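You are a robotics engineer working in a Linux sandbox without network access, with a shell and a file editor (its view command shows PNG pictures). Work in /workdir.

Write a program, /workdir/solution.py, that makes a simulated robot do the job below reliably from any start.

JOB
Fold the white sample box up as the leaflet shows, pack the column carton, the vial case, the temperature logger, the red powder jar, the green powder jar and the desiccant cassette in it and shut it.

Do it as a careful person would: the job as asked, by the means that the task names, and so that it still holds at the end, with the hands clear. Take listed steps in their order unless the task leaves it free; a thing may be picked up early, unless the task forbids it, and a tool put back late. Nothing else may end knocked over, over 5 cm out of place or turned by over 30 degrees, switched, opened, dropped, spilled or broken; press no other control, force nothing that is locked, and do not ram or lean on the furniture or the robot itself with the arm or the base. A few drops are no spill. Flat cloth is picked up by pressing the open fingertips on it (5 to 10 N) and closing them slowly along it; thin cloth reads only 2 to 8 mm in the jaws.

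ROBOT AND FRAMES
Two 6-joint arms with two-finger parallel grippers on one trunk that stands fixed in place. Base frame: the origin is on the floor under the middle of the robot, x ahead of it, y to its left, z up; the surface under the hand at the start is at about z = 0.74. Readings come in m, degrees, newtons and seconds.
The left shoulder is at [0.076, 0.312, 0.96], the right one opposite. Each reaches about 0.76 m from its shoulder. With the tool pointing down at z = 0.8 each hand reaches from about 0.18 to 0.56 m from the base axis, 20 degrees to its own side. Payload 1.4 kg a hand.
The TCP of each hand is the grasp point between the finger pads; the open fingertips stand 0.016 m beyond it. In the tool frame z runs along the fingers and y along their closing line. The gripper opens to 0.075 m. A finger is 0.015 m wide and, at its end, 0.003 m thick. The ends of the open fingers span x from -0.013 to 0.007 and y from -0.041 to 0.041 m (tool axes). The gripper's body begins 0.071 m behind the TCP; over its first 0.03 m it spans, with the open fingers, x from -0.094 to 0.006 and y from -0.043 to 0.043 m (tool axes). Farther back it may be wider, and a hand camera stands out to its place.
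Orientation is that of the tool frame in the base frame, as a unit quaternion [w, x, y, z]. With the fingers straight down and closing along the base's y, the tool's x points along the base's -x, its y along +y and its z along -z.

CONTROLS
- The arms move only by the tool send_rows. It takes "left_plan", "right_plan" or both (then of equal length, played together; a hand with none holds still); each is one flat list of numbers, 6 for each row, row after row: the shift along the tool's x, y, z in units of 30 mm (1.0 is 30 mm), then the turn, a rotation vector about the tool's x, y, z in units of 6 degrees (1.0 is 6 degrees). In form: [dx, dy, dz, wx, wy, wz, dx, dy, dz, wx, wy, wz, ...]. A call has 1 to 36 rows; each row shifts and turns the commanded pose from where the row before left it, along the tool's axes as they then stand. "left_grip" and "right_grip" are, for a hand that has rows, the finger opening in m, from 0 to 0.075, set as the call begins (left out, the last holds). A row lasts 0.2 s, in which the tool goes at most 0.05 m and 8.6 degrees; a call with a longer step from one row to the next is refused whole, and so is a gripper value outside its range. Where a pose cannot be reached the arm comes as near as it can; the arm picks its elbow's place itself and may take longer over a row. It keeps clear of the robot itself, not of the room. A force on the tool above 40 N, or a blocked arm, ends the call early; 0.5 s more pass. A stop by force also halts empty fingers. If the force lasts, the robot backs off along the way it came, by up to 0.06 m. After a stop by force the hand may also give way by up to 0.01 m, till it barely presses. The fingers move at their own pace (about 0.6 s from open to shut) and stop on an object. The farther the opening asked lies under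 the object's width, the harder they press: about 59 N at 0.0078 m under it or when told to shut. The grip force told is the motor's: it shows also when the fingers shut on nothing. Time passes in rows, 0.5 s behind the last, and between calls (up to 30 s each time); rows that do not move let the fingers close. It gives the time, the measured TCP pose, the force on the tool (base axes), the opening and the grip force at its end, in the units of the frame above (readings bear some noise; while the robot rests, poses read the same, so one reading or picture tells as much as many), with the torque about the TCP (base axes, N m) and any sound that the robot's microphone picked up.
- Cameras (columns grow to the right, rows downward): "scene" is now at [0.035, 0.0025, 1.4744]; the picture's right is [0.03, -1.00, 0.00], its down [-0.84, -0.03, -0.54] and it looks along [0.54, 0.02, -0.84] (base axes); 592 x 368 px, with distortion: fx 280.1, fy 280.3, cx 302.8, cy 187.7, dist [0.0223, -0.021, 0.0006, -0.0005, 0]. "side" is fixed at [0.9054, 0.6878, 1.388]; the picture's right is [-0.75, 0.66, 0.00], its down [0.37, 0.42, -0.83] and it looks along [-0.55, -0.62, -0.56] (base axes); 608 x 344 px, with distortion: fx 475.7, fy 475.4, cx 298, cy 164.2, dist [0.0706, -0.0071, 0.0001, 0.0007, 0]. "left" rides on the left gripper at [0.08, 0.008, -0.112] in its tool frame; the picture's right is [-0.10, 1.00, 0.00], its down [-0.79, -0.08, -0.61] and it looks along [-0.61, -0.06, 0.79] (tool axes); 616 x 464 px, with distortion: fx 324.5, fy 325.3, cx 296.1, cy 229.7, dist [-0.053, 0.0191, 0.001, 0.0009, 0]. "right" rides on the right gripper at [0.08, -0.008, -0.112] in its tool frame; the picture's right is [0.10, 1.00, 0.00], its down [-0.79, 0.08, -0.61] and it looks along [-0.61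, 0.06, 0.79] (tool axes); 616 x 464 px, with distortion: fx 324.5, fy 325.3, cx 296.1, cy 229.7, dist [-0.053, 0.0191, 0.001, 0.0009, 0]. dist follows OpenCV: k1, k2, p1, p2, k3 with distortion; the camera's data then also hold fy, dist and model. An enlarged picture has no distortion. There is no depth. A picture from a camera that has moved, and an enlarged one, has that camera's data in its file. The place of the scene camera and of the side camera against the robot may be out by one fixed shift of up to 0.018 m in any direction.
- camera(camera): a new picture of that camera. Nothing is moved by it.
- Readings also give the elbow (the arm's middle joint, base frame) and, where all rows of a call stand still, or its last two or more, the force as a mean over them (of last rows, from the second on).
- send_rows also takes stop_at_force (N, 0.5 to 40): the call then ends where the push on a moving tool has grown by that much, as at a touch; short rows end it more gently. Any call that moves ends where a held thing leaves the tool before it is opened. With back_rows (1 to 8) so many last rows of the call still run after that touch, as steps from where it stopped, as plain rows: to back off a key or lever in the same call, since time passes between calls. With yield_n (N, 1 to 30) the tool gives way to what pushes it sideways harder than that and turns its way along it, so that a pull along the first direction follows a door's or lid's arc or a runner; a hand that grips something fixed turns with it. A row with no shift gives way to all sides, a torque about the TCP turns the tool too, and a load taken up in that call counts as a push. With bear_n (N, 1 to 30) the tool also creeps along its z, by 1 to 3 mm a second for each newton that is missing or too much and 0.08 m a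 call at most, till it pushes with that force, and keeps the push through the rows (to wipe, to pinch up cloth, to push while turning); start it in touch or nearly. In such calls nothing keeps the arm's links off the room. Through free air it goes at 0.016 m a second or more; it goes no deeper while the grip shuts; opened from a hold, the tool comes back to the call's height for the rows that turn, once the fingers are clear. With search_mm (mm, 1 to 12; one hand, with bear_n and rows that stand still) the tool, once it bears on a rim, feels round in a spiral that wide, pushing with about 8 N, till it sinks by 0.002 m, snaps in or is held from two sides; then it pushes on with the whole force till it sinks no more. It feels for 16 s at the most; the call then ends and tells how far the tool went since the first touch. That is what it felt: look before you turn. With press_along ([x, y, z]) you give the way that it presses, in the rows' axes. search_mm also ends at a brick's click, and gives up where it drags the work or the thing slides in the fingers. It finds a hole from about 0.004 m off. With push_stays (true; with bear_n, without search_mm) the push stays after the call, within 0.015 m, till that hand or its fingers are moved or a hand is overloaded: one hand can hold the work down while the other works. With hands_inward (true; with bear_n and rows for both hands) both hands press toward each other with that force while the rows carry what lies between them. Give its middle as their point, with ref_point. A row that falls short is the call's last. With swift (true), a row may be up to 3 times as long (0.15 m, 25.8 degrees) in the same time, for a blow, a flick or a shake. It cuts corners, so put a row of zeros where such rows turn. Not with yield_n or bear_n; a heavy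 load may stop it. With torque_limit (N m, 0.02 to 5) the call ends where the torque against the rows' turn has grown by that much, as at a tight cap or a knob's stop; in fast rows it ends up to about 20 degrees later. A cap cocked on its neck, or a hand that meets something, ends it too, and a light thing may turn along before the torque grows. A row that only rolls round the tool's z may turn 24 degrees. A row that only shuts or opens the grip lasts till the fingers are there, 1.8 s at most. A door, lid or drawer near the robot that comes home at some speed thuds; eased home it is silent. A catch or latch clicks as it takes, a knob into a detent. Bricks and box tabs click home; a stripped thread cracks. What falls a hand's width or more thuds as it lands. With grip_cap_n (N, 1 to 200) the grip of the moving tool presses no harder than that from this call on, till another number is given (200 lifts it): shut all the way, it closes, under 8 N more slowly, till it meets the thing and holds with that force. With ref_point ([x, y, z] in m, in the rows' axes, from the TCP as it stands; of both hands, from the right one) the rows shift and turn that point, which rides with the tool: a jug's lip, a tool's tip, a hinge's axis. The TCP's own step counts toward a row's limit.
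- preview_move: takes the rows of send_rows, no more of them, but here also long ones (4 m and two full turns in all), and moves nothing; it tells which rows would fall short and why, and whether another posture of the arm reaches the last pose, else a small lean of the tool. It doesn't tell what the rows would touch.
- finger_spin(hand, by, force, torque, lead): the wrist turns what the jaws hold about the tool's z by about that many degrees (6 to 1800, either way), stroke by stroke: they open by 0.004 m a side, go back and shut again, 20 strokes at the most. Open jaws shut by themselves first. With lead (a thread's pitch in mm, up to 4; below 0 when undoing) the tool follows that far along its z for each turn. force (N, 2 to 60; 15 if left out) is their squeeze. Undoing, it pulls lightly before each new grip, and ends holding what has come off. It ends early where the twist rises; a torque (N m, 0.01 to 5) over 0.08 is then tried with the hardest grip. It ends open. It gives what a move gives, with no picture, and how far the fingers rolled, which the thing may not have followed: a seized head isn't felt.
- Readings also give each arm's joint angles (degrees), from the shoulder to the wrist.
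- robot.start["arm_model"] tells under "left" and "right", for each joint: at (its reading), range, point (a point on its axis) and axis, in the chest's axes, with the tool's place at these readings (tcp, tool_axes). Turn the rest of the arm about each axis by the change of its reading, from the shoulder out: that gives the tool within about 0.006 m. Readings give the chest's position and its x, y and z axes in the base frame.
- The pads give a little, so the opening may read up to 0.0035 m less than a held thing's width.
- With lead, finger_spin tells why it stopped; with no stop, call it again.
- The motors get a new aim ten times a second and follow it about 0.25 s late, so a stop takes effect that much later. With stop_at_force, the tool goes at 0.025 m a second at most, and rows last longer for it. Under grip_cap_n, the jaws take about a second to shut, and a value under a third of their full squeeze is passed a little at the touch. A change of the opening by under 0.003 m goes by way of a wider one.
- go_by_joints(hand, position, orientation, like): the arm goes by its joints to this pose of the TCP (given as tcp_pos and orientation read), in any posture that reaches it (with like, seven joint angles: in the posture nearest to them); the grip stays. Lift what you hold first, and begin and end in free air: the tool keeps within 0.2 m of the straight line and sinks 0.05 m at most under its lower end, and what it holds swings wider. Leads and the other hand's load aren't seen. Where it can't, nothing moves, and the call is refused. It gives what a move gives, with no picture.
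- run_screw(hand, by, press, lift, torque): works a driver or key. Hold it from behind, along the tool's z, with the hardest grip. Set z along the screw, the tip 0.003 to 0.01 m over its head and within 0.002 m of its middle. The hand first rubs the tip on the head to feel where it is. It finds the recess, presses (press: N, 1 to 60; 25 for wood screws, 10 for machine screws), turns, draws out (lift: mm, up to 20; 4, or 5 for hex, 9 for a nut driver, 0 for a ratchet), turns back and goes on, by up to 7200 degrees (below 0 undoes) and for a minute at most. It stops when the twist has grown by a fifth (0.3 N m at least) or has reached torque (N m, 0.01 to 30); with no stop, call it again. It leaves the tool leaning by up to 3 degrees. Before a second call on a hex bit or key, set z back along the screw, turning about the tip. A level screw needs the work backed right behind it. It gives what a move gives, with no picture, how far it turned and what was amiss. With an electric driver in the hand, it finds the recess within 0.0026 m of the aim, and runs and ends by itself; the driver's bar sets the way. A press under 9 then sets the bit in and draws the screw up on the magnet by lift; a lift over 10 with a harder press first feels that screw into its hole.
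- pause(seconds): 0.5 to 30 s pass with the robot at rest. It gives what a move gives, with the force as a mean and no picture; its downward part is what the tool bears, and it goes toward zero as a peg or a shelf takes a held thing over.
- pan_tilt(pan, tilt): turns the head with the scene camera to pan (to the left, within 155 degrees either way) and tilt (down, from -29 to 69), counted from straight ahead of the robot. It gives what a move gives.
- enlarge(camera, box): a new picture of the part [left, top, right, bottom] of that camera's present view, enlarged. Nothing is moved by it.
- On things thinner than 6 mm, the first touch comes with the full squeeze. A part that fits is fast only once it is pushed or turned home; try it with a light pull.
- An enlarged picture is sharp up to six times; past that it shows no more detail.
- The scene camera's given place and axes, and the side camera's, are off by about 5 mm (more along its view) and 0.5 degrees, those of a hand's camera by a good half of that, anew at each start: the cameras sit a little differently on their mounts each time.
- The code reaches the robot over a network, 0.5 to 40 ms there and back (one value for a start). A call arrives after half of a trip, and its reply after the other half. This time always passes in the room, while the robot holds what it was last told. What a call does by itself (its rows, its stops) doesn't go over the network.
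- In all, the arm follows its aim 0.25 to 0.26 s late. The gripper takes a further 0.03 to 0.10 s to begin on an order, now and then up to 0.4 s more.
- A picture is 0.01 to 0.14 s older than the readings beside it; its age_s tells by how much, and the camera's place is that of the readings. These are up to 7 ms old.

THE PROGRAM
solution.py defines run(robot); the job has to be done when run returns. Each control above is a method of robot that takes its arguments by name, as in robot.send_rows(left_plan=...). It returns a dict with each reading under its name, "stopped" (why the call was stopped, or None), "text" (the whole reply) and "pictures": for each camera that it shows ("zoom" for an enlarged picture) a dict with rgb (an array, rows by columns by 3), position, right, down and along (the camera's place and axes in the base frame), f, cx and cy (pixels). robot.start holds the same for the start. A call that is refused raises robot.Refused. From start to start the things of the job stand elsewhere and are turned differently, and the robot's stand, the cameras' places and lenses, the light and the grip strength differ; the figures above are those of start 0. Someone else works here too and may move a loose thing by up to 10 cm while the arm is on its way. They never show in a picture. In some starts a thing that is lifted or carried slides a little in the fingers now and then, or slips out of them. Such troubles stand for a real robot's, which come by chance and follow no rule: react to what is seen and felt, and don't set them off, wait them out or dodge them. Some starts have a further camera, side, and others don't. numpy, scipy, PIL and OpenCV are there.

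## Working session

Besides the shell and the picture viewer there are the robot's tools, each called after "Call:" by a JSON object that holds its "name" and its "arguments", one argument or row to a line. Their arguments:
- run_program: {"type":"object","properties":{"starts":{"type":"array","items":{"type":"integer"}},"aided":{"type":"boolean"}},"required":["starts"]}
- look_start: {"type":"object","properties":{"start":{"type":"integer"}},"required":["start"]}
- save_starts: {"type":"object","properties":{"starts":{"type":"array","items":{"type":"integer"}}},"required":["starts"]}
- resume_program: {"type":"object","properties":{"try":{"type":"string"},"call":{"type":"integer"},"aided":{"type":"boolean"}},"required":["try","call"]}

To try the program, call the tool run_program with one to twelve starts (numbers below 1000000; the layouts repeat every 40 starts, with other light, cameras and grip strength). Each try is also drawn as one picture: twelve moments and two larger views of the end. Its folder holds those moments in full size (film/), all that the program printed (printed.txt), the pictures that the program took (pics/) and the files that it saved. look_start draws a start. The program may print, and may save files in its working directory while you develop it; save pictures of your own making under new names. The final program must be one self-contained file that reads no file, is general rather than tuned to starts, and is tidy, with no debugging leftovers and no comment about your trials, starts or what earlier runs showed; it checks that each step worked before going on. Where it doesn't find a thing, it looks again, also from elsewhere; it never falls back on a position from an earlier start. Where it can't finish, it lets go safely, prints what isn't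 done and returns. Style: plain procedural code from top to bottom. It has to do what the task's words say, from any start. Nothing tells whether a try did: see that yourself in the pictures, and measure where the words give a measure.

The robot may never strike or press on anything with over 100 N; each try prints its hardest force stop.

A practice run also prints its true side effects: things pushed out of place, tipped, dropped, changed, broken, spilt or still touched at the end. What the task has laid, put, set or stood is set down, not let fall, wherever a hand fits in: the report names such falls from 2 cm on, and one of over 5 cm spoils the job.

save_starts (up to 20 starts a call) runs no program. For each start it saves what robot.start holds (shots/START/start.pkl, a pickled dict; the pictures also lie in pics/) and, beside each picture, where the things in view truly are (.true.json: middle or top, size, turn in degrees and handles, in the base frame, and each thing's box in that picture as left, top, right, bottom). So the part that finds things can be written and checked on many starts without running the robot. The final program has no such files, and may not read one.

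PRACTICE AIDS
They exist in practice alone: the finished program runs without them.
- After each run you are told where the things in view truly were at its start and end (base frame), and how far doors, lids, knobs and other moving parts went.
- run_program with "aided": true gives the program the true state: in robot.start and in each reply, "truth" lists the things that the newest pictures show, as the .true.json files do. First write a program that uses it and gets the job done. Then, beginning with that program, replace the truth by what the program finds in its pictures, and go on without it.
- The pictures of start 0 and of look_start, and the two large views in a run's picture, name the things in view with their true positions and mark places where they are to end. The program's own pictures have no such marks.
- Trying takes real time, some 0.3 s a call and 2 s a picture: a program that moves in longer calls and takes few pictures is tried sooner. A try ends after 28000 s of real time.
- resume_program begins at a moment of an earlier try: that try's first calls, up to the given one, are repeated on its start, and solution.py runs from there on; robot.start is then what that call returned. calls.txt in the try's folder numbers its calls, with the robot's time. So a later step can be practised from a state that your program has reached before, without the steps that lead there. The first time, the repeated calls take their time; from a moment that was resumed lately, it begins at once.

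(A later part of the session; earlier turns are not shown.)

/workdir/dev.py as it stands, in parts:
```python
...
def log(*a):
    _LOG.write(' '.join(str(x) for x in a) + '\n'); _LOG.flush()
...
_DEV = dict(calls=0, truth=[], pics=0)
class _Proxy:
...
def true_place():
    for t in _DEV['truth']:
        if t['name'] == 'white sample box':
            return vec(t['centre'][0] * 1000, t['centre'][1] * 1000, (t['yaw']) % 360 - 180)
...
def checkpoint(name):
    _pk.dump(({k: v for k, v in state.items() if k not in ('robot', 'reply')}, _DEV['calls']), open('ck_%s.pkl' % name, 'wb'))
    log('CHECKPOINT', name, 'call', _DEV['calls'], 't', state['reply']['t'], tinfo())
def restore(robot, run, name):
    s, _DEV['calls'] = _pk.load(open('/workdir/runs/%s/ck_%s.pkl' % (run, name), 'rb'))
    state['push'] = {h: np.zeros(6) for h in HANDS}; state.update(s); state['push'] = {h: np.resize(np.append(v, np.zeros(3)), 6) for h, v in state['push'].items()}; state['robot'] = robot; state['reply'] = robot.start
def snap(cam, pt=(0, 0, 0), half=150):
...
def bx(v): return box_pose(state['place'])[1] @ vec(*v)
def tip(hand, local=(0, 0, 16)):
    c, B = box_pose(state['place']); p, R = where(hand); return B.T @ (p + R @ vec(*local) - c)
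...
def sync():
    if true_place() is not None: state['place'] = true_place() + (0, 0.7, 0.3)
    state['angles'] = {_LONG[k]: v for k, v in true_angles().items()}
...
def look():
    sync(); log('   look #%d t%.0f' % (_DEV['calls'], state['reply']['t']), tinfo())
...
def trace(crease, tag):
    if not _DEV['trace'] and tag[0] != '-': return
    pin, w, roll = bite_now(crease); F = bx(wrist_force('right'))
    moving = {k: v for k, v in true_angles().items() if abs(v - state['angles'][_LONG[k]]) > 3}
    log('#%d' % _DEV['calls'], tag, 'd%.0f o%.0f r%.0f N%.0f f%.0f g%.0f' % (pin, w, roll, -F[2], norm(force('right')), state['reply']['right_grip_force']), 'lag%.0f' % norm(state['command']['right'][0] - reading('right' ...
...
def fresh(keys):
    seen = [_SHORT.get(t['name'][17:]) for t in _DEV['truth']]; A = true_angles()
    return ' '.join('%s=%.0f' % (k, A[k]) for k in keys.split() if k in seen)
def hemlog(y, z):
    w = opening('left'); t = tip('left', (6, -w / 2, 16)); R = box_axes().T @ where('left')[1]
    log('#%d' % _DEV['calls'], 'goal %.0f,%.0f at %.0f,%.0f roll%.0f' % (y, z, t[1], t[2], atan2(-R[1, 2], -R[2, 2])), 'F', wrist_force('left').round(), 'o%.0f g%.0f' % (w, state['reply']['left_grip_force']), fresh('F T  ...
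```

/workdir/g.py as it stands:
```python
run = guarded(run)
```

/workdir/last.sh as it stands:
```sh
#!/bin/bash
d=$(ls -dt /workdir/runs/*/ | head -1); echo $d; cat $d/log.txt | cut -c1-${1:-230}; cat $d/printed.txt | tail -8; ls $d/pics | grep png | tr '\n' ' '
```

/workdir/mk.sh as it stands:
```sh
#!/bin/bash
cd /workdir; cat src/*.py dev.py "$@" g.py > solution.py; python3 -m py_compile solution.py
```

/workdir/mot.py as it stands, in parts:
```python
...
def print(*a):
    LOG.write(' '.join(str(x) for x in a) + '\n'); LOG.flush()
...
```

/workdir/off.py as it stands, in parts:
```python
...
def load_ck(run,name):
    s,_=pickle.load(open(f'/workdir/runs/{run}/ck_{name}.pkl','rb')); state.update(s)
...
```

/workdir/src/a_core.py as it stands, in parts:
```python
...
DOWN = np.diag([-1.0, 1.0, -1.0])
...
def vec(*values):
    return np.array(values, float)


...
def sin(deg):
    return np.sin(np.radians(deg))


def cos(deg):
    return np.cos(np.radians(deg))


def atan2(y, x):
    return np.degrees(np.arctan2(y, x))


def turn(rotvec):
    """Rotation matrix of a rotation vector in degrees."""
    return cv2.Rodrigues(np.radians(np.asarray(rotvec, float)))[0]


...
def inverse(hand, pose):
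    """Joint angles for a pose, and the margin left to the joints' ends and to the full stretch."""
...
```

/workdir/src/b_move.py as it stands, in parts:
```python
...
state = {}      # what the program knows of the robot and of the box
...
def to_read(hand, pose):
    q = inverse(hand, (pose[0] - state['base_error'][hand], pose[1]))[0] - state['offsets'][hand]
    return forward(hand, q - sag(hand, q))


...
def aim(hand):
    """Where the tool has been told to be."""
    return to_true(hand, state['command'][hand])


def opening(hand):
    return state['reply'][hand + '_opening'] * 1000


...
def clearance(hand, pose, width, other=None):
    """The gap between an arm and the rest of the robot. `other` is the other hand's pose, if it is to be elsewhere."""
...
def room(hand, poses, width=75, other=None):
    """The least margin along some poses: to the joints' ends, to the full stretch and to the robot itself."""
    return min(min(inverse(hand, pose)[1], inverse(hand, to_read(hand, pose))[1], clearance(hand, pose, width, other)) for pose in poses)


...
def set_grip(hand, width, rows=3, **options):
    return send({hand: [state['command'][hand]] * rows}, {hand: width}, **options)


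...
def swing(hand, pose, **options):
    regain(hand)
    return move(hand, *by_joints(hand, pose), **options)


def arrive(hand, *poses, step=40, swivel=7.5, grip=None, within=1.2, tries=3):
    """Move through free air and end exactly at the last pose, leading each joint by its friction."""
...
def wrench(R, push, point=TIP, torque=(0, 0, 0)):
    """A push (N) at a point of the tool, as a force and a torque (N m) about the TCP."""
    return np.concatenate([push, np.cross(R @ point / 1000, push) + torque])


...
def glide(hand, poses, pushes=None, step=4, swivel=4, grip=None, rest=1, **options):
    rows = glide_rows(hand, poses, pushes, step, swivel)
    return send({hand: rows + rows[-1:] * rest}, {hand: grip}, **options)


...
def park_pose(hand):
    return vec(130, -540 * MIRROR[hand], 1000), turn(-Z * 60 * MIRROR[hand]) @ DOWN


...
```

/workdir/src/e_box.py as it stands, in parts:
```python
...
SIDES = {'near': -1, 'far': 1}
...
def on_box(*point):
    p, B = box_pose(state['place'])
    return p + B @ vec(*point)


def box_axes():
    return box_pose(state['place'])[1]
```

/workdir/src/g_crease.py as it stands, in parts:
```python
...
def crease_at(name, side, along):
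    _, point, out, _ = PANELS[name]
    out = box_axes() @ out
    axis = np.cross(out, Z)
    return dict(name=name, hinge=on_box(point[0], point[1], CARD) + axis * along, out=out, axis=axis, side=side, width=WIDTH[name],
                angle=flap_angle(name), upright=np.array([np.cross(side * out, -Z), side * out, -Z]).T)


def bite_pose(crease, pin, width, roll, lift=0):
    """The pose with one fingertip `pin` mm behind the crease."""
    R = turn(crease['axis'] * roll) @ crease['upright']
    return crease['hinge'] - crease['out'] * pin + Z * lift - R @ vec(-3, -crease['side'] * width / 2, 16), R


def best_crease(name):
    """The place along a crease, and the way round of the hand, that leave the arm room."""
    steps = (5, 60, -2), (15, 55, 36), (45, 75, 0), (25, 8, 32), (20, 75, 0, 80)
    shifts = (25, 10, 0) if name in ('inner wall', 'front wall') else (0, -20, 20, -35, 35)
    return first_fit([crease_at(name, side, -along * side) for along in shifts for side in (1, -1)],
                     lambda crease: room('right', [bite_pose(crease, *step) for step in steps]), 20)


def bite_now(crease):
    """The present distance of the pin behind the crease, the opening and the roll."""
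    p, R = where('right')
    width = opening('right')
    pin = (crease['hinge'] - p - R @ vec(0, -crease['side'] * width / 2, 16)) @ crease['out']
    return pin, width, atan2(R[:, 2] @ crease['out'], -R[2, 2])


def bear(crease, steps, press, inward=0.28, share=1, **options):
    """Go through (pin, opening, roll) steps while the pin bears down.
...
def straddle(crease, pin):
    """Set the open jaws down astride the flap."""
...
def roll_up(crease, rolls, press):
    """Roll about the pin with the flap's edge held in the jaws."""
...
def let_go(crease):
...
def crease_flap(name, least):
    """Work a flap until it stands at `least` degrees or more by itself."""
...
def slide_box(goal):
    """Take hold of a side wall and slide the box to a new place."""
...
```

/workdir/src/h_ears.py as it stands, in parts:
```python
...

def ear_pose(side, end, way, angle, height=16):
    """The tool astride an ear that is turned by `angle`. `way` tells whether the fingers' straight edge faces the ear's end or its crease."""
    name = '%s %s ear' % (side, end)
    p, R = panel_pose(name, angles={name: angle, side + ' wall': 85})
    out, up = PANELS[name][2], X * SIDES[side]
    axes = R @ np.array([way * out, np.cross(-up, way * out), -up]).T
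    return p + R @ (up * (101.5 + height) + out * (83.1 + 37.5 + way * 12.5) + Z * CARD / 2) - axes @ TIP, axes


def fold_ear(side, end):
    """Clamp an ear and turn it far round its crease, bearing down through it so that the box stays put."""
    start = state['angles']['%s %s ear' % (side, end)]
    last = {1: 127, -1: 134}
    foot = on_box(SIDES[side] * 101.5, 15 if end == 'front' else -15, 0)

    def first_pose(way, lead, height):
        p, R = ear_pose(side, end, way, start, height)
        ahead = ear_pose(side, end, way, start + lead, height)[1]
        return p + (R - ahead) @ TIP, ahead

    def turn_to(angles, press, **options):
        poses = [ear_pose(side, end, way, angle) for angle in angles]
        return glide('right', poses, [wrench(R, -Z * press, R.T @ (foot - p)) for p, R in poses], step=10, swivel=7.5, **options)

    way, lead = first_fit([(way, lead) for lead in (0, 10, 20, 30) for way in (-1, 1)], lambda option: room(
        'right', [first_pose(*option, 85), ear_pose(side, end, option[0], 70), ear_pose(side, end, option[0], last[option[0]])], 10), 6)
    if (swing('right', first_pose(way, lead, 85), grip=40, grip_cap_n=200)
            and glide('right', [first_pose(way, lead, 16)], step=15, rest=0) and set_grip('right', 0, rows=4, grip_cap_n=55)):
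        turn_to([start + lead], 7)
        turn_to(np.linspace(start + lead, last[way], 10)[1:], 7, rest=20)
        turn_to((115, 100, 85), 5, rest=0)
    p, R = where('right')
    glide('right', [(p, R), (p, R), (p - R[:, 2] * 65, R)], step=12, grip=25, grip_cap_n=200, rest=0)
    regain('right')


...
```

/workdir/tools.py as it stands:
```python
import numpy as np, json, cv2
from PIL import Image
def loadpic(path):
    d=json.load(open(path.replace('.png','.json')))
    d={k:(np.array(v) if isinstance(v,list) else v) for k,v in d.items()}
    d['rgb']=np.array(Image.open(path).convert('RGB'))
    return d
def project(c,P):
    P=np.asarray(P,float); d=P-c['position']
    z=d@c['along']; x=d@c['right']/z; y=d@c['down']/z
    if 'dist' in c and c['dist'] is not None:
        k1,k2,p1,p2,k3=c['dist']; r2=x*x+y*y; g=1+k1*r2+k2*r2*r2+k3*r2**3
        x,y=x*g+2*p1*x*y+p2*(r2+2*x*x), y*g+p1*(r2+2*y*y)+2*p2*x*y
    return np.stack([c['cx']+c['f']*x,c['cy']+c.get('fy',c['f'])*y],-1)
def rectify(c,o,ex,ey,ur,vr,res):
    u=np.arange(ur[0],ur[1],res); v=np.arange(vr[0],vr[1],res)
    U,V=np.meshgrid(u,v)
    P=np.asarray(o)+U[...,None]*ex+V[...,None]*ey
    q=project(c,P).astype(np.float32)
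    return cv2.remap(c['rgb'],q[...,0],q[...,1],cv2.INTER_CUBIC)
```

```bash
cd /workdir
cat > e25.py <<'EOF'
def flatten(crease, target, press, reach=38):
    pin = min(69 - crease['width'] * cos(crease['angle']) - 1.3 * sin(crease['angle']), 62)
    def step(angle):
        pin = bite_now(crease)[0]
        across, up = pin + reach * cos(angle) + 1.5 * sin(angle), reach * sin(angle) - 1.5 * cos(angle) - 1.3
        return pin, np.hypot(across, up), atan2(up, across)
    if not (straddle(crease, pin) and bear(crease, [(pin, 75, -2), (pin, 75, 28)], 14, 0, swivel=6)): return
    for angle, N, inward, share, rest in ((105, 17, 0.25, 1, 0), (125, 17, 0.2, 0.6, 0), (137, press, 0.1, 0, 1), (146, press, 0.1, -0.5, 1), (target, press, 0.1, -0.5, 26)):
        s = step(angle)
        if not bear(crease, [s], N, inward, share, rest=rest, grip=s[1], grip_cap_n=40): return
        trace(crease, 'flat %d o%.0f r%.0f' % (angle, s[1], s[2]))
def run(robot):
    robot = _Proxy(robot); restore(robot, '045_start17', 'walls'); look()
    for name in ('near wall', 'far wall', 'far wall'):
        crease = best_crease(name); flatten(crease, 154, 24); let_go(crease); look()
    checkpoint('walls')
EOF
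./mk.sh e25.py
```

```text
(no output)
```

Call:
{"name": "resume_program", "arguments": {
  "try": "045_start17",
  "call": 155,
  "aided": true
}}

```text
start 17: the program ran to its end; ended at 343 s after 29 calls; force stops 1, the hardest at 40 N; side effects: none; picture: runs/052_start17/film.png
truly, at the start (base frame, m): white sample box middle [0.433, -0.177, 0.741], turned 175.0 degrees; column carton middle [0.537, 0.143, 0.754], turned -93.0 degrees; white sample box inside top [0.433, -0.178, 0.743], turned 175.0 degrees; vial case middle [0.471, 0.191, 0.754], turned -102.0 degrees; temperature logger middle [0.462, 0.098, 0.752], turned -16.0 degrees; red powder jar middle [0.4, 0.206, 0.754], turned -96.0 degrees; green powder jar middle [0.39, 0.107, 0.754], turned -96.0 degrees; desiccant cassette middle [0.338, 0.162, 0.753], turned -101.0 degrees; steel sample tray middle [0.437, 0.152, 0.746], turned -96.0 degrees; white sample box right front ear middle [0.317, -0.054, 0.741], turned to -0.0 degrees (shut 90.0, open 0.0); white sample box right side middle [0.307, -0.166, 0.741], turned to 0.0 degrees (shut 90.0, open 0.0); white sample box inner wall middle [0.446, -0.012, 0.741], turned to -0.0 degrees (shut 90.0, open 0.0); white sample box wall top middle [0.444, -0.039, 0.741], turned to -0.0 degrees (shut 90.0, open 0.0); white sample box front wall middle [0.442, -0.066, 0.741], turned to -0.0 degrees (shut 90.0, open 0.0); white sample box right back ear middle [0.299, -0.276, 0.741], turned to 0.0 degrees (shut 90.0, open 0.0); white sample box back wall middle [0.424, -0.287, 0.741], turned to -0.0 degrees (shut 90.0, open 0.0)
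truly, at the end (base frame, m): white sample box middle [0.376, -0.222, 0.741], turned -176.0 degrees; column carton middle [0.537, 0.143, 0.754], turned -93.0 degrees; white sample box inside top [0.376, -0.224, 0.743], turned -176.0 degrees; vial case middle [0.471, 0.191, 0.754], turned -102.0 degrees; temperature logger middle [0.462, 0.098, 0.752], turned -16.0 degrees; red powder jar middle [0.4, 0.206, 0.754], turned -96.0 degrees; green powder jar middle [0.39, 0.107, 0.754], turned -96.0 degrees; desiccant cassette middle [0.338, 0.162, 0.753], turned -101.0 degrees; white sample box left side middle [0.482, -0.215, 0.765], turned to 78.0 degrees (shut 90.0, open 0.0); white sample box left front ear middle [0.475, -0.103, 0.765], turned to -0.4 degrees (shut 90.0, open 0.0); white sample box left back ear middle [0.489, -0.325, 0.765], turned to -0.4 degrees (shut 90.0, open 0.0); white sample box front wall middle [0.368, -0.112, 0.742], turned to 0.2 degrees (shut 90.0, open 0.0); white sample box back wall middle [0.383, -0.333, 0.742], turned to 0.0 degrees (shut 90.0, open 0.0); white sample box wall top middle [0.366, -0.084, 0.742], turned to -0.1 degrees (shut 90.0, open 0.0); white sample box inner wall middle [0.365, -0.058, 0.742], turned to -0.0 degrees (shut 90.0, open 0.0); white sample box right side middle [0.273, -0.229, 0.766], turned to 86.6 degrees (shut 90.0, open 0.0)
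truly, parts that move: white sample box right front ear turns from 90 (shut) to 0 (open) degrees: -0 at the start, -25.5 to -0 on the way, -10.9 at the end; white sample box right side turns from 90 (shut) to 0 (open) degrees: 0 at the start, 0 to 144.2 on the way, 86.6 at the end; white sample box inner wall turns from 90 (shut) to 0 (open) degrees: -0 at the start, -0 to -0 on the way, -0 at the end; white sample box wall top turns from 90 (shut) to 0 (open) degrees: -0 at the start, -0.1 to -0 on the way, -0.1 at the end; white sample box front wall turns from 90 (shut) to 0 (open) degrees: -0 at the start, -0 to 0.5 on the way, 0.2 at the end; white sample box right back ear turns from 90 (shut) to 0 (open) degrees: 0 at the start, -25.5 to 0 on the way, -10.9 at the end; white sample box back wall turns from 90 (shut) to 0 (open) degrees: -0 at the start, -0 to 0.2 on the way, 0 at the end; white sample box left side turns from 90 (shut) to 0 (open) degrees: 75.1 at the start, 69.2 to 133.4 on the way, 78 at the end
```

```bash
cd /workdir && ./last.sh
```

```text
/workdir/runs/052_start17/
   look #155 t286 nS=84 fS=75 nFE~-6 nBE~-7 box [ 368. -221.    1.]
#160 flat 105 o60 r37 d52 o58 r38 N20 f20 g0 lag80 nS=109 b0
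#161 flat 125 o44 r45 d51 o42 r45 N20 f19 g0 lag88 nS=130 b0
#162 flat 137 o35 r47 d50 o34 r47 N24 f23 g0 lag100 nS=139 nFE=-11 nBE=-11 b0
#163 flat 146 o29 r47 d45 o31 r50 N24 f21 g0 lag105 nS=139 nFE=-13 nBE=-13 b0
  #164 TEXT ['the right forearm leant on something, up to 16 N']
#164 flat 154 o20 r56 d62 o20 r52 N19 f21 g0 lag72 nS=144 fS=69 nFE=-26 nBE=-26 b-27
#165 open d62 o74 r52 N12 f11 g0 lag44 nS=87 fS=69 nFE=-11 nBE=-11 b-27
   look #166 t310 nS=87 fS~69 nFE=-11 nBE=-11 box [ 395. -220.    2.]
#171 flat 105 o59 r38 d52 o58 r38 N11 f12 g0 lag70 fS=103 b-3
#172 flat 125 o44 r45 d49 o43 r45 N12 f9 g0 lag78 fS=121 b-3
#173 flat 137 o34 r49 d48 o34 r50 N18 f23 g0 lag114 fS=133 b-3
  #174 STOP row 6 (right hand): the arm was blocked (hand on something  of 6
   look #176 t330 nS=87 fS=78 nFE~-11 nBE~-11 box [ 385. -221.    3.]
#180 flat 105 o65 r33 d63 o64 r34 N16 f17 g0 lag80 fS=108 b-2
#181 flat 125 o52 r36 d62 o52 r36 N14 f11 g0 lag68 fS=121 b-2
  #182 STOP row 2 (right hand): the force on the tool passed its limit  of 13
   look #184 t343 nS=87 fS=78 nFE~-11 nBE~-11 box [ 376. -222.    4.]
CHECKPOINT walls call 184 t 343.3 nS=87 fS=78 nFE~-11 nBE~-11 box [ 376. -222.    4.]
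ls: cannot access '/workdir/runs/052_start17//pics': No such file or directory
```

```bash
cd /workdir && cat > e25.py <<'EOF'
def flatten(crease, target, press):
    pin = min(70 - crease['width'] * cos(crease['angle']) - 1.3 * sin(crease['angle']), 64)
    def step(angle, roll):
        pin, slope = bite_now(crease)[0], -sin(angle) / cos(angle)
        return pin, (0.4 + slope * pin) / (sin(roll) + slope * cos(roll)), roll
    if not (straddle(crease, pin) and bear(crease, [(pin, 75, -2), (pin, 75, 26)], 16, 0.15, swivel=5)): return
    trace(crease, 'rolled')
    for angle, roll, N, inward, share, rest in ((112, 27, 18, 0.2, 1, 0), (134, 28, 18, 0.15, 0.5, 0), (146, 25, press, 0.08, 0, 1), (target, 20, press, 0.08, -0.5, 26)):
        s = step(angle, roll)
        if not bear(crease, [s], N, inward, share, rest=rest, grip=s[1] if angle < 150 else None, grip_cap_n=40): return
        trace(crease, 'flat %d o%.0f r%.0f' % (angle, s[1], s[2]))
def run(robot):
    robot = _Proxy(robot); restore(robot, '045_start17', 'walls'); look()
    for name in ('near wall', 'far wall', 'far wall'):
        crease = best_crease(name); flatten(crease, 154, 25); let_go(crease); look()
    checkpoint('walls')
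EOF
./mk.sh e25.py
```

```text
(no output)
```

Call:
{"name": "resume_program", "arguments": {
  "try": "045_start17",
  "call": 155,
  "aided": true
}}

```text
start 17: the program ran to its end; ended at 352 s after 29 calls; force stops 0; side effects: none; picture: runs/053_start17/film.png
truly, at the start (base frame, m): white sample box middle [0.433, -0.177, 0.741], turned 175.0 degrees; column carton middle [0.537, 0.143, 0.754], turned -93.0 degrees; white sample box inside top [0.433, -0.178, 0.743], turned 175.0 degrees; vial case middle [0.471, 0.191, 0.754], turned -102.0 degrees; temperature logger middle [0.462, 0.098, 0.752], turned -16.0 degrees; red powder jar middle [0.4, 0.206, 0.754], turned -96.0 degrees; green powder jar middle [0.39, 0.107, 0.754], turned -96.0 degrees; desiccant cassette middle [0.338, 0.162, 0.753], turned -101.0 degrees; steel sample tray middle [0.437, 0.152, 0.746], turned -96.0 degrees; white sample box right front ear middle [0.317, -0.054, 0.741], turned to -0.0 degrees (shut 90.0, open 0.0); white sample box right side middle [0.307, -0.166, 0.741], turned to 0.0 degrees (shut 90.0, open 0.0); white sample box inner wall middle [0.446, -0.012, 0.741], turned to -0.0 degrees (shut 90.0, open 0.0); white sample box wall top middle [0.444, -0.039, 0.741], turned to -0.0 degrees (shut 90.0, open 0.0); white sample box front wall middle [0.442, -0.066, 0.741], turned to -0.0 degrees (shut 90.0, open 0.0); white sample box right back ear middle [0.299, -0.276, 0.741], turned to 0.0 degrees (shut 90.0, open 0.0); white sample box back wall middle [0.424, -0.287, 0.741], turned to -0.0 degrees (shut 90.0, open 0.0)
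truly, at the end (base frame, m): white sample box middle [0.363, -0.223, 0.741], turned -178.0 degrees; column carton middle [0.537, 0.143, 0.754], turned -93.0 degrees; white sample box inside top [0.363, -0.224, 0.743], turned -178.0 degrees; vial case middle [0.471, 0.191, 0.754], turned -102.0 degrees; temperature logger middle [0.462, 0.098, 0.752], turned -16.0 degrees; red powder jar middle [0.4, 0.206, 0.754], turned -96.0 degrees; green powder jar middle [0.39, 0.107, 0.754], turned -96.0 degrees; desiccant cassette middle [0.338, 0.162, 0.753], turned -101.0 degrees; white sample box left side middle [0.467, -0.219, 0.766], turned to 84.1 degrees (shut 90.0, open 0.0); white sample box left front ear middle [0.463, -0.107, 0.765], turned to 1.1 degrees (shut 90.0, open 0.0); white sample box left back ear middle [0.47, -0.329, 0.765], turned to 1.1 degrees (shut 90.0, open 0.0); white sample box front wall middle [0.359, -0.112, 0.742], turned to 0.0 degrees (shut 90.0, open 0.0); white sample box back wall middle [0.367, -0.333, 0.741], turned to -0.0 degrees (shut 90.0, open 0.0); white sample box wall top middle [0.359, -0.085, 0.742], turned to 0.0 degrees (shut 90.0, open 0.0); white sample box inner wall middle [0.358, -0.058, 0.742], turned to 0.1 degrees (shut 90.0, open 0.0); white sample box right side middle [0.26, -0.226, 0.766], turned to 85.8 degrees (shut 90.0, open 0.0)
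truly, parts that move: white sample box right front ear turns from 90 (shut) to 0 (open) degrees: -0 at the start, -25 to -0 on the way, -8.5 at the end; white sample box right side turns from 90 (shut) to 0 (open) degrees: 0 at the start, 0 to 145.1 on the way, 85.8 at the end; white sample box inner wall turns from 90 (shut) to 0 (open) degrees: -0 at the start, -0 to 0.1 on the way, 0.1 at the end; white sample box wall top turns from 90 (shut) to 0 (open) degrees: -0 at the start, -0 to -0 on the way, 0 at the end; white sample box front wall turns from 90 (shut) to 0 (open) degrees: -0 at the start, -0 to 0.4 on the way, 0 at the end; white sample box right back ear turns from 90 (shut) to 0 (open) degrees: 0 at the start, -24.9 to 0 on the way, -8.5 at the end; white sample box back wall turns from 90 (shut) to 0 (open) degrees: -0 at the start, -0 to 0.3 on the way, -0 at the end; white sample box left side turns from 90 (shut) to 0 (open) degrees: 75.1 at the start, 74.9 to 140.7 on the way, 84.1 at the end
```

```bash
cd /workdir && ./last.sh
```

```text
/workdir/runs/053_start17/
   look #155 t286 nS=84 fS=75 nFE~-6 nBE~-7 box [ 368. -221.    1.]
#159 rolled d55 o74 r28 N17 f17 g0 lag47 nS=89 b0
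#160 flat 112 o51 r27 d52 o54 r28 N22 f23 g0 lag62 nS=112 b0
#161 flat 134 o39 r28 d51 o39 r29 N22 f20 g0 lag62 nS=137 b0
#162 flat 146 o33 r25 d46 o33 r26 N29 f25 g2 lag68 nS=142 nFE=-17 nBE=-17 b-2
#163 flat 154 o29 r20 d47 o34 r21 N29 f25 g3 lag58 nS=145 nFE=-25 nBE=-25 b-2
#164 open d50 o75 r20 N10 f10 g0 lag14  b-2
   look #165 t307 nS=86 fS=75 nFE=-8 nBE=-8 box [ 370. -222.    1.]
#169 rolled d61 o74 r25 N21 f24 g0 lag85 fS=91 b-0
#170 flat 112 o57 r27 d61 o57 r27 N20 f20 g0 lag95 fS=112 b-0
#171 flat 134 o46 r28 d58 o46 r28 N14 f21 g0 lag86 fS=129 b-0
#172 flat 146 o38 r25 d57 o39 r25 N15 f21 g4 lag88 fS=137 fFE=-6 fBE=-6 b-1
#173 flat 154 o35 r20 d56 o39 r20 N16 f19 g5 lag87 fS=139 fFE=-11 fBE=-11 b-1
#174 open d55 o74 r20 N12 f13 g0 lag46 fS=82 b-1
   look #175 t331 nS=86 fS=82 nFE~-8 nBE~-8 box [ 368. -222.    2.]
#178 rolled d69 o74 r24 N22 f20 g0 lag83 fS=100 b-0
#179 flat 112 o64 r27 d68 o63 r27 N23 f16 g0 lag91 fS=113 b-1
#180 flat 134 o51 r28 d67 o50 r28 N16 f18 g0 lag83 fS=129 b-3
#181 flat 146 o44 r25 d68 o45 r25 N15 f20 g3 lag85 fS=138 fFE=-8 fBE=-8 b-3
#182 flat 154 o42 r20 d68 o45 r20 N16 f18 g4 lag85 fS=141 fFE=-14 fBE=-14 b-3
#183 open d64 o75 r21 N10 f11 g0 lag46 fS=91 b-3
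   look #184 t352 nS=86 fS=84 nFE~-8 fFE=1 nBE~-8 fBE=1 box [ 363. -223.    2.]
CHECKPOINT walls call 184 t 352.2 nS=86 fS=84 nFE~-8 fFE=1 nBE~-8 fBE=1 box [ 363. -223.    2.]
ls: cannot access '/workdir/runs/053_start17//pics': No such file or directory
```

```bash
cd /workdir && cat > t.py <<'EOF'
exec(open('off.py').read())
load_ck('053_start17','walls')
state['reply']={'left_opening':0.075,'right_opening':0.01}
state['command']['left']=to_read('left',park_pose('left'))
for place in ([385,-195,2],[385,-260,0],[385,-195,-15],[385,-195,15]):
  state['place']=np.array(place,float); print(place)
  for side in SIDES:
    for end in ('front','back'):
      for way in (-1,1):
        P=[ear_pose(side,end,way,a,28) for a in (-10,10,30,70,120,135,150)]
        print('  ',side,end,way,'q6',[int(inverse('right',p)[0][5]) for p in P],[int(room('right',[p],10,park_pose('left'))) for p in P])
EOF
python3 t.py
```

```text
[385, -195, 2]
   near front -1 q6 [-48, -32, -15, 16, 57, 71, 85] [38, 53, 55, 32, 34, 41, 30]
   near front 1 q6 [121, 140, 160, -160, -110, -95, -80] [-5, -25, -45, -42, 7, 22, 37]
   near back -1 q6 [83, 65, 48, 17, -20, -32, -43] [21, 26, 31, 36, 37, 35, 32]
   near back 1 q6 [-78, -98, -118, -157, 153, 138, 124] [21, 19, 0, -39, -35, -21, -6]
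   far front -1 q6 [-52, -70, -90, -132, 170, 152, 135] [5, 18, 24, -14, -52, -35, -18]
   far front 1 q6 [121, 102, 82, 41, -8, -23, -38] [-4, 15, 23, 24, 25, 24, 24]
   far back -1 q6 [72, 92, 113, 158, -143, -126, -110] [27, 25, 4, -40, -25, -8, 7]
   far back 1 q6 [-99, -79, -59, -18, 31, 46, 61] [18, 30, 31, 31, 31, 31, 31]
[385, -260, 0]
   near front -1 q6 [-55, -38, -22, 8, 48, 61, 74] [38, 42, 45, 34, 37, 35, 31]
   near front 1 q6 [112, 131, 151, -169, -120, -105, -90] [3, -16, -35, -51, -2, 12, 27]
   near back -1 q6 [70, 52, 36, 6, -31, -43, -55] [25, 30, 34, 34, 35, 32, 29]
   near back 1 q6 [-93, -113, -132, -172, 139, 124, 109] [22, 3, -16, -55, -21, -6, 8]
   far front -1 q6 [-57, -76, -96, -138, 162, 145, 128] [20, 25, 21, -20, -45, -27, -10]
   far front 1 q6 [116, 96, 76, 35, -14, -29, -45] [1, 21, 28, 29, 29, 29, 29]
   far back -1 q6 [66, 85, 105, 150, -151, -134, -117] [26, 31, 12, -32, -33, -16, 0]
   far back 1 q6 [-106, -86, -66, -25, 24, 39, 55] [11, 31, 31, 31, 31, 31, 31]
[385, -195, -15]
   near front -1 q6 [-34, -18, -1, 31, 75, 90, 105] [51, 50, 49, 51, 40, 26, 10]
   near front 1 q6 [138, 158, 178, -142, -92, -77, -62] [-22, -42, -61, -24, 25, 40, 49]
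   near back -1 q6 [112, 90, 71, 38, 1, -10, -21] [5, 16, 21, 23, 16, 21, 29]
   near back 1 q6 [-49, -70, -90, -129, -178, 166, 152] [14, 19, 19, -11, -60, -50, -35]
   far front -1 q6 [-41, -59, -78, -119, -176, 166, 149] [-9, 8, 20, -1, -58, -48, -31]
   far front 1 q6 [133, 113, 93, 53, 3, -11, -26] [-16, 3, 22, 23, 24, 24, 24]
   far back -1 q6 [84, 104, 126, 172, -128, -112, -96] [33, 13, -8, -54, -10, 5, 21]
   far back 1 q6 [-86, -66, -46, -5, 44, 59, 74] [31, 36, 36, 37, 36, 36, 36]
[385, -195, 15]
   near front -1 q6 [-61, -44, -27, 3, 43, 55, 68] [5, 34, 46, 23, 16, 21, 29]
   near front 1 q6 [105, 125, 145, -175, -126, -111, -96] [9, -10, -29, -57, -8, 6, 21]
   near back -1 q6 [67, 50, 33, 2, -36, -48, -61] [31, 36, 40, 43, 39, 36, 33]
   near back 1 q6 [-97, -117, -137, -176, 134, 119, 104] [19, 0, -19, -58, -16, -1, 13]
   far front -1 q6 [-60, -79, -99, -142, 159, 142, 125] [17, 24, 18, -24, -42, -24, -8]
   far front 1 q6 [112, 92, 72, 32, -17, -33, -48] [4, 24, 26, 26, 27, 26, 26]
   far back -1 q6 [64, 83, 103, 147, -154, -137, -120] [20, 26, 14, -29, -36, -19, -2]
   far back 1 q6 [-108, -88, -68, -28, 22, 37, 52] [9, 27, 27, 28, 28, 28, 27]
```

```bash
cd /workdir && python3 - <<'EOF'
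s=open('src/h_ears.py').read()
s=s.replace("def ear_pose(side, end, way, angle, height=16):","def ear_pose(side, end, way, angle, height=26):")
s=s.replace("out * (83.1 + 37.5 + way * 12.5)","out * (83.1 + 41 + way * 9)")
s=s.replace("    last = {1: 127, -1: 134}\n","")
s=s.replace("ear_pose(side, end, option[0], last[option[0]])]","ear_pose(side, end, option[0], 150)]")
s=s.replace("[first_pose(way, lead, 16)]","[first_pose(way, lead, 26)]")
s=s.replace("turn_to(np.linspace(start + lead, last[way], 10)[1:], 7, rest=20)","turn_to(np.linspace(start + lead, 148, 10)[1:], 7, rest=25)\n        earlog(side, end)")
s=s.replace("turn_to((115, 100, 85), 5, rest=0)","turn_to((130, 110, 90), 5, rest=0)")
open('src/h_ears.py','w').write(s)
EOF
cat >> dev.py <<'EOF'
def earlog(side, end):
    log('   #%d' % _DEV['calls'], side, end, fresh('nS fS nFE fFE nBE fBE'), (true_place() - state['place']).round() if true_place() is not None else '')
def rlog(crease, tag):
    pin, w, roll = bite_now(crease)
    log('#%d' % _DEV['calls'], tag, 'd%.1f o%.1f r%.1f g%.0f' % (pin, w, roll, state['reply']['right_grip_force']), fresh('F T I nS fS nFE fFE'), (true_place() - state['place']).round() if true_place() is not None else '')
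EOF
cat > e26.py <<'EOF'
def run(robot):
    robot = _Proxy(robot); restore(robot, '053_start17', 'walls'); look()
    _DEV['trace'] = False
    slide_box(vec(385, -195, 2))
    for side, end in (('near', 'front'), ('near', 'back'), ('far', 'back'), ('far', 'front')):
        fold_ear(side, end); look()
    checkpoint('ears')
    crease_flap('inner wall', 66); checkpoint('inner'); crease_flap('front wall', 35); checkpoint('front')
EOF
./mk.sh e26.py
```

```text
(no output)
```

Call:
{"name": "resume_program", "arguments": {
  "try": "053_start17",
  "call": 184,
  "aided": true
}}

```text
start 17: the program ran to its end; ended at 554 s after 96 calls; force stops 0; side effects: none; picture: runs/054_start17/film.png
truly, at the start (base frame, m): white sample box middle [0.433, -0.177, 0.741], turned 175.0 degrees; column carton middle [0.537, 0.143, 0.754], turned -93.0 degrees; white sample box inside top [0.433, -0.178, 0.743], turned 175.0 degrees; vial case middle [0.471, 0.191, 0.754], turned -102.0 degrees; temperature logger middle [0.462, 0.098, 0.752], turned -16.0 degrees; red powder jar middle [0.4, 0.206, 0.754], turned -96.0 degrees; green powder jar middle [0.39, 0.107, 0.754], turned -96.0 degrees; desiccant cassette middle [0.338, 0.162, 0.753], turned -101.0 degrees; steel sample tray middle [0.437, 0.152, 0.746], turned -96.0 degrees; white sample box right front ear middle [0.317, -0.054, 0.741], turned to -0.0 degrees (shut 90.0, open 0.0); white sample box right side middle [0.307, -0.166, 0.741], turned to 0.0 degrees (shut 90.0, open 0.0); white sample box inner wall middle [0.446, -0.012, 0.741], turned to -0.0 degrees (shut 90.0, open 0.0); white sample box wall top middle [0.444, -0.039, 0.741], turned to -0.0 degrees (shut 90.0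, open 0.0); white sample box front wall middle [0.442, -0.066, 0.741], turned to -0.0 degrees (shut 90.0, open 0.0); white sample box right back ear middle [0.299, -0.276, 0.741], turned to 0.0 degrees (shut 90.0, open 0.0); white sample box back wall middle [0.424, -0.287, 0.741], turned to -0.0 degrees (shut 90.0, open 0.0)
truly, at the end (base frame, m): white sample box middle [0.379, -0.213, 0.741], turned -177.0 degrees; column carton middle [0.537, 0.143, 0.754], turned -93.0 degrees; white sample box inside top [0.379, -0.215, 0.743], turned -177.0 degrees; vial case middle [0.471, 0.191, 0.754], turned -102.0 degrees; temperature logger middle [0.462, 0.098, 0.752], turned -16.0 degrees; red powder jar middle [0.4, 0.206, 0.754], turned -96.0 degrees; green powder jar middle [0.39, 0.107, 0.754], turned -96.0 degrees; desiccant cassette middle [0.338, 0.162, 0.753], turned -101.0 degrees; white sample box inner wall middle [0.374, -0.104, 0.807], turned to 59.1 degrees (shut 90.0, open 0.0); white sample box wall top middle [0.373, -0.096, 0.783], turned to 1.9 degrees (shut 90.0, open 0.0); white sample box front wall middle [0.374, -0.112, 0.761], turned to 53.3 degrees (shut 90.0, open 0.0); white sample box right front ear middle [0.293, -0.132, 0.774], turned to 86.6 degrees (shut 90.0, open 0.0); white sample box left front ear middle [0.457, -0.123, 0.774], turned to 84.8 degrees (shut 90.0, open 0.0); white sample box right side middle [0.27, -0.218, 0.764], turned to 71.6 degrees (shut 90.0, open 0.0); white sample box left side middle [0.489, -0.208, 0.764], turned to 70.0 degrees (shut 90.0, open 0.0); white sample box right back ear middle [0.3, -0.302, 0.773], turned to 85.4 degrees (shut 90.0, open 0.0)
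truly, parts that move: white sample box right front ear turns from 90 (shut) to 0 (open) degrees: -0 at the start, -25 to 147 on the way, 86.6 at the end; white sample box right side turns from 90 (shut) to 0 (open) degrees: 0 at the start, 0 to 145.1 on the way, 71.6 at the end; white sample box inner wall turns from 90 (shut) to 0 (open) degrees: -0 at the start, -0.3 to 145.4 on the way, 59.1 at the end; white sample box wall top turns from 90 (shut) to 0 (open) degrees: -0 at the start, -0 to 13 on the way, 1.9 at the end; white sample box front wall turns from 90 (shut) to 0 (open) degrees: -0 at the start, -0.2 to 102.6 on the way, 53.3 at the end; white sample box right back ear turns from 90 (shut) to 0 (open) degrees: 0 at the start, -24.9 to 147.7 on the way, 85.4 at the end; white sample box back wall turns from 90 (shut) to 0 (open) degrees: -0 at the start, -0 to 0.4 on the way, 0 at the end; white sample box left side turns from 90 (shut) to 0 (open) degrees: 75.1 at the start, 70 to 140.7 on the way, 70 at the end
```

```bash
cd /workdir && ./last.sh | grep -v "^#.* -- "
```

```text
/workdir/runs/054_start17/
   look #184 t352 nS=86 fS=84 nFE~-8 fFE=1 nBE~-8 fBE=1 box [ 363. -223.    2.]
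   look #193 t368 nS=86 fS=84 nFE=-8 fFE~1 nBE=-8 fBE~1 box [ 384. -200.    1.]
   #199 near front nS=86 nFE=145 fFE=1 nBE=-8 [-7. -4. -2.]
   look #201 t390 nS=85 fS=84 nFE=85 fFE=1 nBE=-8 fBE~1 box [ 377. -203.   -1.]
   #207 near back nS=86 nFE=85 nBE=148 fBE=1 [-4. -1. -0.]
   look #209 t414 nS=86 fS=84 nFE=85 fFE~1 nBE=86 fBE=1 box [ 373. -203.   -1.]
   #215 far back nS=86 fS=85 fFE=1 nBE=86 fBE=148 [-3.  0. -0.]
   look #217 t438 nS=86 fS=84 nFE~85 fFE=1 nBE=86 fBE=86 box [ 370. -202.   -1.]
   #223 far front fS=88 nFE=84 fFE=146 fBE=86 [ 7. -5.  2.]
   look #225 t461 nS=86 fS=84 nFE=84 fFE=85 nBE~86 fBE=86 box [ 377. -206.    2.]
CHECKPOINT ears call 225 t 460.9 nS=86 fS=84 nFE=84 fFE=85 nBE~86 fBE=86 box [ 377. -206.    2.]
   look #235 t477 nS=86 fS=84 nFE=84 fFE=85 nBE~86 fBE~86 T=1 I=13 box [ 377. -210.    2.]
   look #245 t495 nS=86 fS=84 nFE=84 fFE=85 nBE~86 fBE~86 T=1 I=30 box [ 377. -213.    2.]
   look #253 t508 nS=86 fS=84 nFE=84 fFE=84 nBE=86 fBE~86 T=2 I=72 box [ 377. -211.    2.]
CHECKPOINT inner call 253 t 508.4 nS=86 fS=84 nFE=84 fFE=84 nBE=86 fBE~86 T=2 I=72 box [ 377. -211.    2.]
   look #262 t524 nS=86 fS=84 nFE=84 fFE=84 nBE=85 fBE~86 F=14 T=2 I=73 box [ 378. -214.    2.]
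   look #271 t539 nS=85 fS=84 nFE=85 fFE=84 nBE=85 fBE~86 F=27 T=2 I=73 box [ 378. -213.    2.]
   look #280 t554 nS=72 fS=70 nFE=87 fFE=85 nBE=85 fBE~86 F=53 T=2 I=59 box [ 379. -213.    3.]
CHECKPOINT front call 280 t 554.4 nS=72 fS=70 nFE=87 fFE=85 nBE=85 fBE~86 F=53 T=2 I=59 box [ 379. -213.    3.]
ls: cannot access '/workdir/runs/054_start17//pics': No such file or directory
```

```bash
cd /workdir
cat > e27.py <<'EOF'
def hp(y,z,roll,width,lean=20,x=-76):
    R = box_axes() @ turn(-X * roll) @ turn(-Y * lean) @ DOWN
    return on_box(x, y, z) - R @ vec(6, -width / 2, 16), R
def front_opening(pin, roll, angle):
    return (pin + 49.5 * cos(angle) + 1.5 * sin(angle)) * cos(roll) + (49.5 * sin(angle) - 1.3) * sin(roll)
def stand_front(goal):
    crease = crease_at('front wall', 1, 24)
    pin = min(69 - crease['width'] * cos(crease['angle']) - 1.3 * sin(crease['angle']), 31)
    if not straddle(crease, pin): return crease
    if crease['angle'] < 38:
        bear(crease, [(pin, 75, -2)], 22, share=0.8); bear(crease, [(pin, 67, -2)], 22, share=0.8, grip=0, grip_cap_n=12, rest=2); roll_up(crease, (-2, 15, 28), 20); rlog(crease, 'rolled')
        steps = (30, 66), (33, goal - 6), (33, goal)
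    else:
        bear(crease, [(pin, 75, -2)], 17, 0.1, share=0.9)
        steps = (12, 58), (24, 73), (33, goal - 4), (33, goal)
    for roll, angle in steps:
        pin = bite_now(crease)[0]; w = min(front_opening(pin, roll, angle), 72)
        if w < opening('right') - 3 or roll < 33 or angle < goal:
            bear(crease, [(pin, w, roll)], 17, 0.15, rest=2, grip=w, grip_cap_n=40); rlog(crease, 'F%d' % angle)
    return crease
def gap():
    log('   gap %.0f' % clearance('left', aim('left'), opening('left'), aim('right')))
def run(robot):
    robot = _Proxy(robot); restore(robot, '054_start17', 'inner'); look(); _DEV['trace'] = False
    crease_flap('front wall', 20)
    crease = stand_front(80); set_grip('right', None, rows=15); let_go(crease); look(); checkpoint('front')
    swing('left', hp(150, 110, 28, 44), grip=44, grip_cap_n=200)
    crease = stand_front(86); sync(); checkpoint('die')
    arrive('left', hp(54, 95, 28, 46), hp(54, 80, 28, 46), step=15, within=2, grip=46); hemlog(54, 80)
    for beta, f in ((-10, 2), (8, 5), (25, 7), (42, 8), (58, 8)):
        y, z = 88 - 34 * cos(beta), 57 - 34 * sin(beta)
        pose = hp(y, z, 28, 46)
        ok = glide('left', [pose], [wrench(pose[1], bx((0, f * sin(max(beta, 0)), -f * cos(beta))), vec(6, -23, 16))], rest=2); hemlog(y, z); gap()
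        if not ok or tip('left', (6, -23, 16))[2] > z + 14: break
    checkpoint('plunged'); snap('side', (0, 60, 30), 130)
EOF
./mk.sh e27.py
```

```text
(no output)
```

Call:
{"name": "resume_program", "arguments": {
  "try": "054_start17",
  "call": 253,
  "aided": true
}}

```text
start 17: the program ran to its end; ended at 588 s after 46 calls; force stops 0; side effects: sample box is still touched; sample box inner is still touched; picture: runs/055_start17/film.png
truly, at the start (base frame, m): white sample box middle [0.433, -0.177, 0.741], turned 175.0 degrees; column carton middle [0.537, 0.143, 0.754], turned -93.0 degrees; white sample box inside top [0.433, -0.178, 0.743], turned 175.0 degrees; vial case middle [0.471, 0.191, 0.754], turned -102.0 degrees; temperature logger middle [0.462, 0.098, 0.752], turned -16.0 degrees; red powder jar middle [0.4, 0.206, 0.754], turned -96.0 degrees; green powder jar middle [0.39, 0.107, 0.754], turned -96.0 degrees; desiccant cassette middle [0.338, 0.162, 0.753], turned -101.0 degrees; steel sample tray middle [0.437, 0.152, 0.746], turned -96.0 degrees; white sample box right front ear middle [0.317, -0.054, 0.741], turned to -0.0 degrees (shut 90.0, open 0.0); white sample box right side middle [0.307, -0.166, 0.741], turned to 0.0 degrees (shut 90.0, open 0.0); white sample box inner wall middle [0.446, -0.012, 0.741], turned to -0.0 degrees (shut 90.0, open 0.0); white sample box wall top middle [0.444, -0.039, 0.741], turned to -0.0 degrees (shut 90.0, open 0.0); white sample box front wall middle [0.442, -0.066, 0.741], turned to -0.0 degrees (shut 90.0, open 0.0); white sample box right back ear middle [0.299, -0.276, 0.741], turned to 0.0 degrees (shut 90.0, open 0.0); white sample box back wall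 middle [0.424, -0.287, 0.741], turned to -0.0 degrees (shut 90.0, open 0.0)
truly, at the end (base frame, m): white sample box middle [0.38, -0.226, 0.741], turned -178.0 degrees; column carton middle [0.537, 0.143, 0.754], turned -93.0 degrees; white sample box inside top [0.38, -0.228, 0.743], turned -178.0 degrees; vial case middle [0.471, 0.191, 0.754], turned -102.0 degrees; temperature logger middle [0.462, 0.098, 0.752], turned -16.0 degrees; red powder jar middle [0.4, 0.206, 0.754], turned -96.0 degrees; green powder jar middle [0.39, 0.107, 0.754], turned -96.0 degrees; desiccant cassette middle [0.338, 0.162, 0.753], turned -101.0 degrees; white sample box front wall middle [0.377, -0.134, 0.765], turned to 77.2 degrees (shut 90.0, open 0.0); white sample box wall top middle [0.376, -0.128, 0.792], turned to 1.2 degrees (shut 90.0, open 0.0); white sample box inner wall middle [0.377, -0.146, 0.81], turned to 62.9 degrees (shut 90.0, open 0.0); white sample box right front ear middle [0.302, -0.145, 0.769], turned to 87.4 degrees (shut 90.0, open 0.0); white sample box left front ear middle [0.456, -0.138, 0.772], turned to 85.7 degrees (shut 90.0, open 0.0); white sample box right side middle [0.276, -0.231, 0.766], turned to 83.6 degrees (shut 90.0, open 0.0); white sample box left side middle [0.488, -0.222, 0.765], turned to 75.7 degrees (shut 90.0, open 0.0); white sample box right back ear middle [0.307, -0.315, 0.768], turned to 85.1 degrees (shut 90.0, open 0.0)
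truly, parts that move: white sample box right front ear turns from 90 (shut) to 0 (open) degrees: -0 at the start, -8.5 to 145.4 on the way, 87.4 at the end; white sample box right side turns from 90 (shut) to 0 (open) degrees: 0 at the start, 0 to 86 on the way, 83.6 at the end; white sample box inner wall turns from 90 (shut) to 0 (open) degrees: -0 at the start, -0.3 to 145.4 on the way, 62.9 at the end; white sample box wall top turns from 90 (shut) to 0 (open) degrees: -0 at the start, -0 to 13 on the way, 1.2 at the end; white sample box front wall turns from 90 (shut) to 0 (open) degrees: -0 at the start, -0.2 to 85.8 on the way, 77.2 at the end; white sample box right back ear turns from 90 (shut) to 0 (open) degrees: 0 at the start, -8.5 to 147.7 on the way, 85.1 at the end; white sample box back wall turns from 90 (shut) to 0 (open) degrees: -0 at the start, -0 to 0.4 on the way, 0 at the end; white sample box left side turns from 90 (shut) to 0 (open) degrees: 84.1 at the start, 75.7 to 87.6 on the way, 75.7 at the end
```

```bash
cd /workdir && ./last.sh | grep -v "^#.* -- "
```

```text
/workdir/runs/055_start17/
   look #253 t508 nS=86 fS=84 nFE=84 fFE=84 nBE=86 fBE~86 T=2 I=72 box [ 377. -211.    2.]
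   look #262 t524 nS=86 fS=84 nFE=84 fFE=84 nBE=86 fBE~86 F=14 T=2 I=73 box [ 377. -212.    2.]
   look #271 t540 nS=86 fS=84 nFE=84 fFE=84 nBE=86 fBE~86 F=27 T=2 I=73 box [ 377. -212.    2.]
#277 rolled d12.6 o37.2 r28.5 g10 F=78 T=2 I=70 nS=84 fS=83 nFE=88 fFE=88 [ 2. -5.  1.]
#278 F66 d13.1 o50.5 r29.5 g0 F=60 T=2 I=70 nS=84 fS=83 nFE=85 fFE=85 [ 2. -6.  1.]
#279 F74 d11.2 o48.8 r33.1 g1 F=58 T=2 I=70 nS=84 fS=82 nFE=85 fFE=85 [ 2. -9. -0.]
#280 F80 d9.9 o46.2 r33.8 g12 F=59 T=4 I=75 nS=84 fS=82 nFE=85 fFE=85 [ 2. -9. -0.]
   look #283 t562 nS=84 fS=77 nFE=85 fFE=85 nBE~86 fBE=85 F=36 T=2 I=73 box [ 379. -220.    2.]
CHECKPOINT front call 283 t 561.7 nS=84 fS=77 nFE=85 fFE=85 nBE~86 fBE=85 F=36 T=2 I=73 box [ 379. -220.    2.]
#290 rolled d22.2 o44.2 r28.4 g10 F=86 T=0 I=57 nS=84 fS=77 nFE=89 fFE=88 [ 1. -1.  1.]
#291 F66 d21.9 o59.5 r29.9 g0 F=67 T=1 I=59 nS=84 fS=77 nFE=86 fFE=85 [ 1. -1.  1.]
#292 F80 d19.4 o51.9 r33.4 g0 F=70 T=1 I=62 nS=84 fS=77 nFE=86 fFE=85 [ 1. -6. -0.]
#293 F86 d18.0 o46.6 r33.4 g0 F=75 T=1 I=62 nS=84 fS=76 nFE=87 fFE=85 [ 1. -7. -0.]
CHECKPOINT die call 293 t 580.7 nS=84 fS=76 nFE=87 fFE=85 nBE~86 fBE=85 F=75 T=1 I=62 box [ 380. -226.    2.]
#297 goal 54,80 at 56,81 roll28 F [-0. -4. -5.] o46 g0 F=76 T=1 I=64 nS=84 fS=76 nFE=87 fFE=85 [ 0. -1. -0.]
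#298 goal 55,63 at 57,80 roll29 F [  1.  -7. -11.] o46 g0 F=77 T=1 I=63 nS=84 fS=76 nFE=87 fFE=86 [ 0. -1. -0.]
   gap -8
CHECKPOINT plunged call 298 t 587.9 nS=84 fS=76 nFE=87 fFE=86 nBE=85 fBE~85 F=77 T=1 I=63 box [ 380. -226.    2.]
355_zoom.png 
```

```bash
cd /workdir && python3 - <<'EOF'
s=open('e27.py').read()
a=s.index("def stand_front"); b=s.index("def gap")
s=s[:a]+'''def stand_front(goal):
    crease = crease_at('front wall', 1, 20)
    pin = min(69 - crease['width'] * cos(crease['angle']) - 1.3 * sin(crease['angle']), 33)
    if not straddle(crease, pin): return crease
    if crease['angle'] < 40:
        bear(crease, [(pin, 75, -2)], 22, share=0.8); bear(crease, [(pin, 67, -2)], 22, share=0.8, grip=front_opening(pin - 3, 20, 62), grip_cap_n=11, rest=2); roll_up(crease, (-2, 20), 22); rlog(crease, 'rolled')
        steps = (30, goal),
    else:
        bear(crease, [(pin, 75, -2)], 17, 0.15, share=0.9)
        steps = (12, 58), (24, 73), (34, goal)
    for roll, angle in steps:
        pin = bite_now(crease)[0] - 2; w = min(front_opening(pin, roll, angle), 72)
        bear(crease, [(pin + 2, w, roll)], 18, 0.22, rest=2, grip=w, grip_cap_n=40); rlog(crease, 'F%d' % angle)
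    return crease
def leave_front(crease):
    pin, width, roll = bite_now(crease)
    bear(crease, [(pin, 75, roll)], 10, 0, step=9, grip=75, grip_cap_n=200)
    glide('right', [bite_pose(crease, pin + 2, 75, roll, 4), bite_pose(crease, max(pin, 25), 75, roll * 0.8, 25), bite_pose(crease, 25, 75, roll * 0.3, 85)], step=14, swivel=7, rest=0)
'''+s[b:]
s=s.replace("let_go(crease)","leave_front(crease)").replace("rows=15","rows=22")
s=s.replace("hp(54, 95, 28, 46), hp(54, 80, 28, 46)","hp(63, 98, 28, 46), hp(63, 80, 28, 46)").replace("hemlog(54, 80)","hemlog(63, 80)")
s=s.replace("((-10, 2), (8, 5), (25, 7), (42, 8), (58, 8))","((-8, 2), (8, 5), (25, 7), (42, 8), (58, 8))").replace("88 - 34 * cos(beta), 57 - 34 * sin(beta)","89 - 32 * cos(beta), 57 - 32 * sin(beta)")
open('e27.py','w').write(s)
EOF
./mk.sh e27.py
```

```text
(no output)
```

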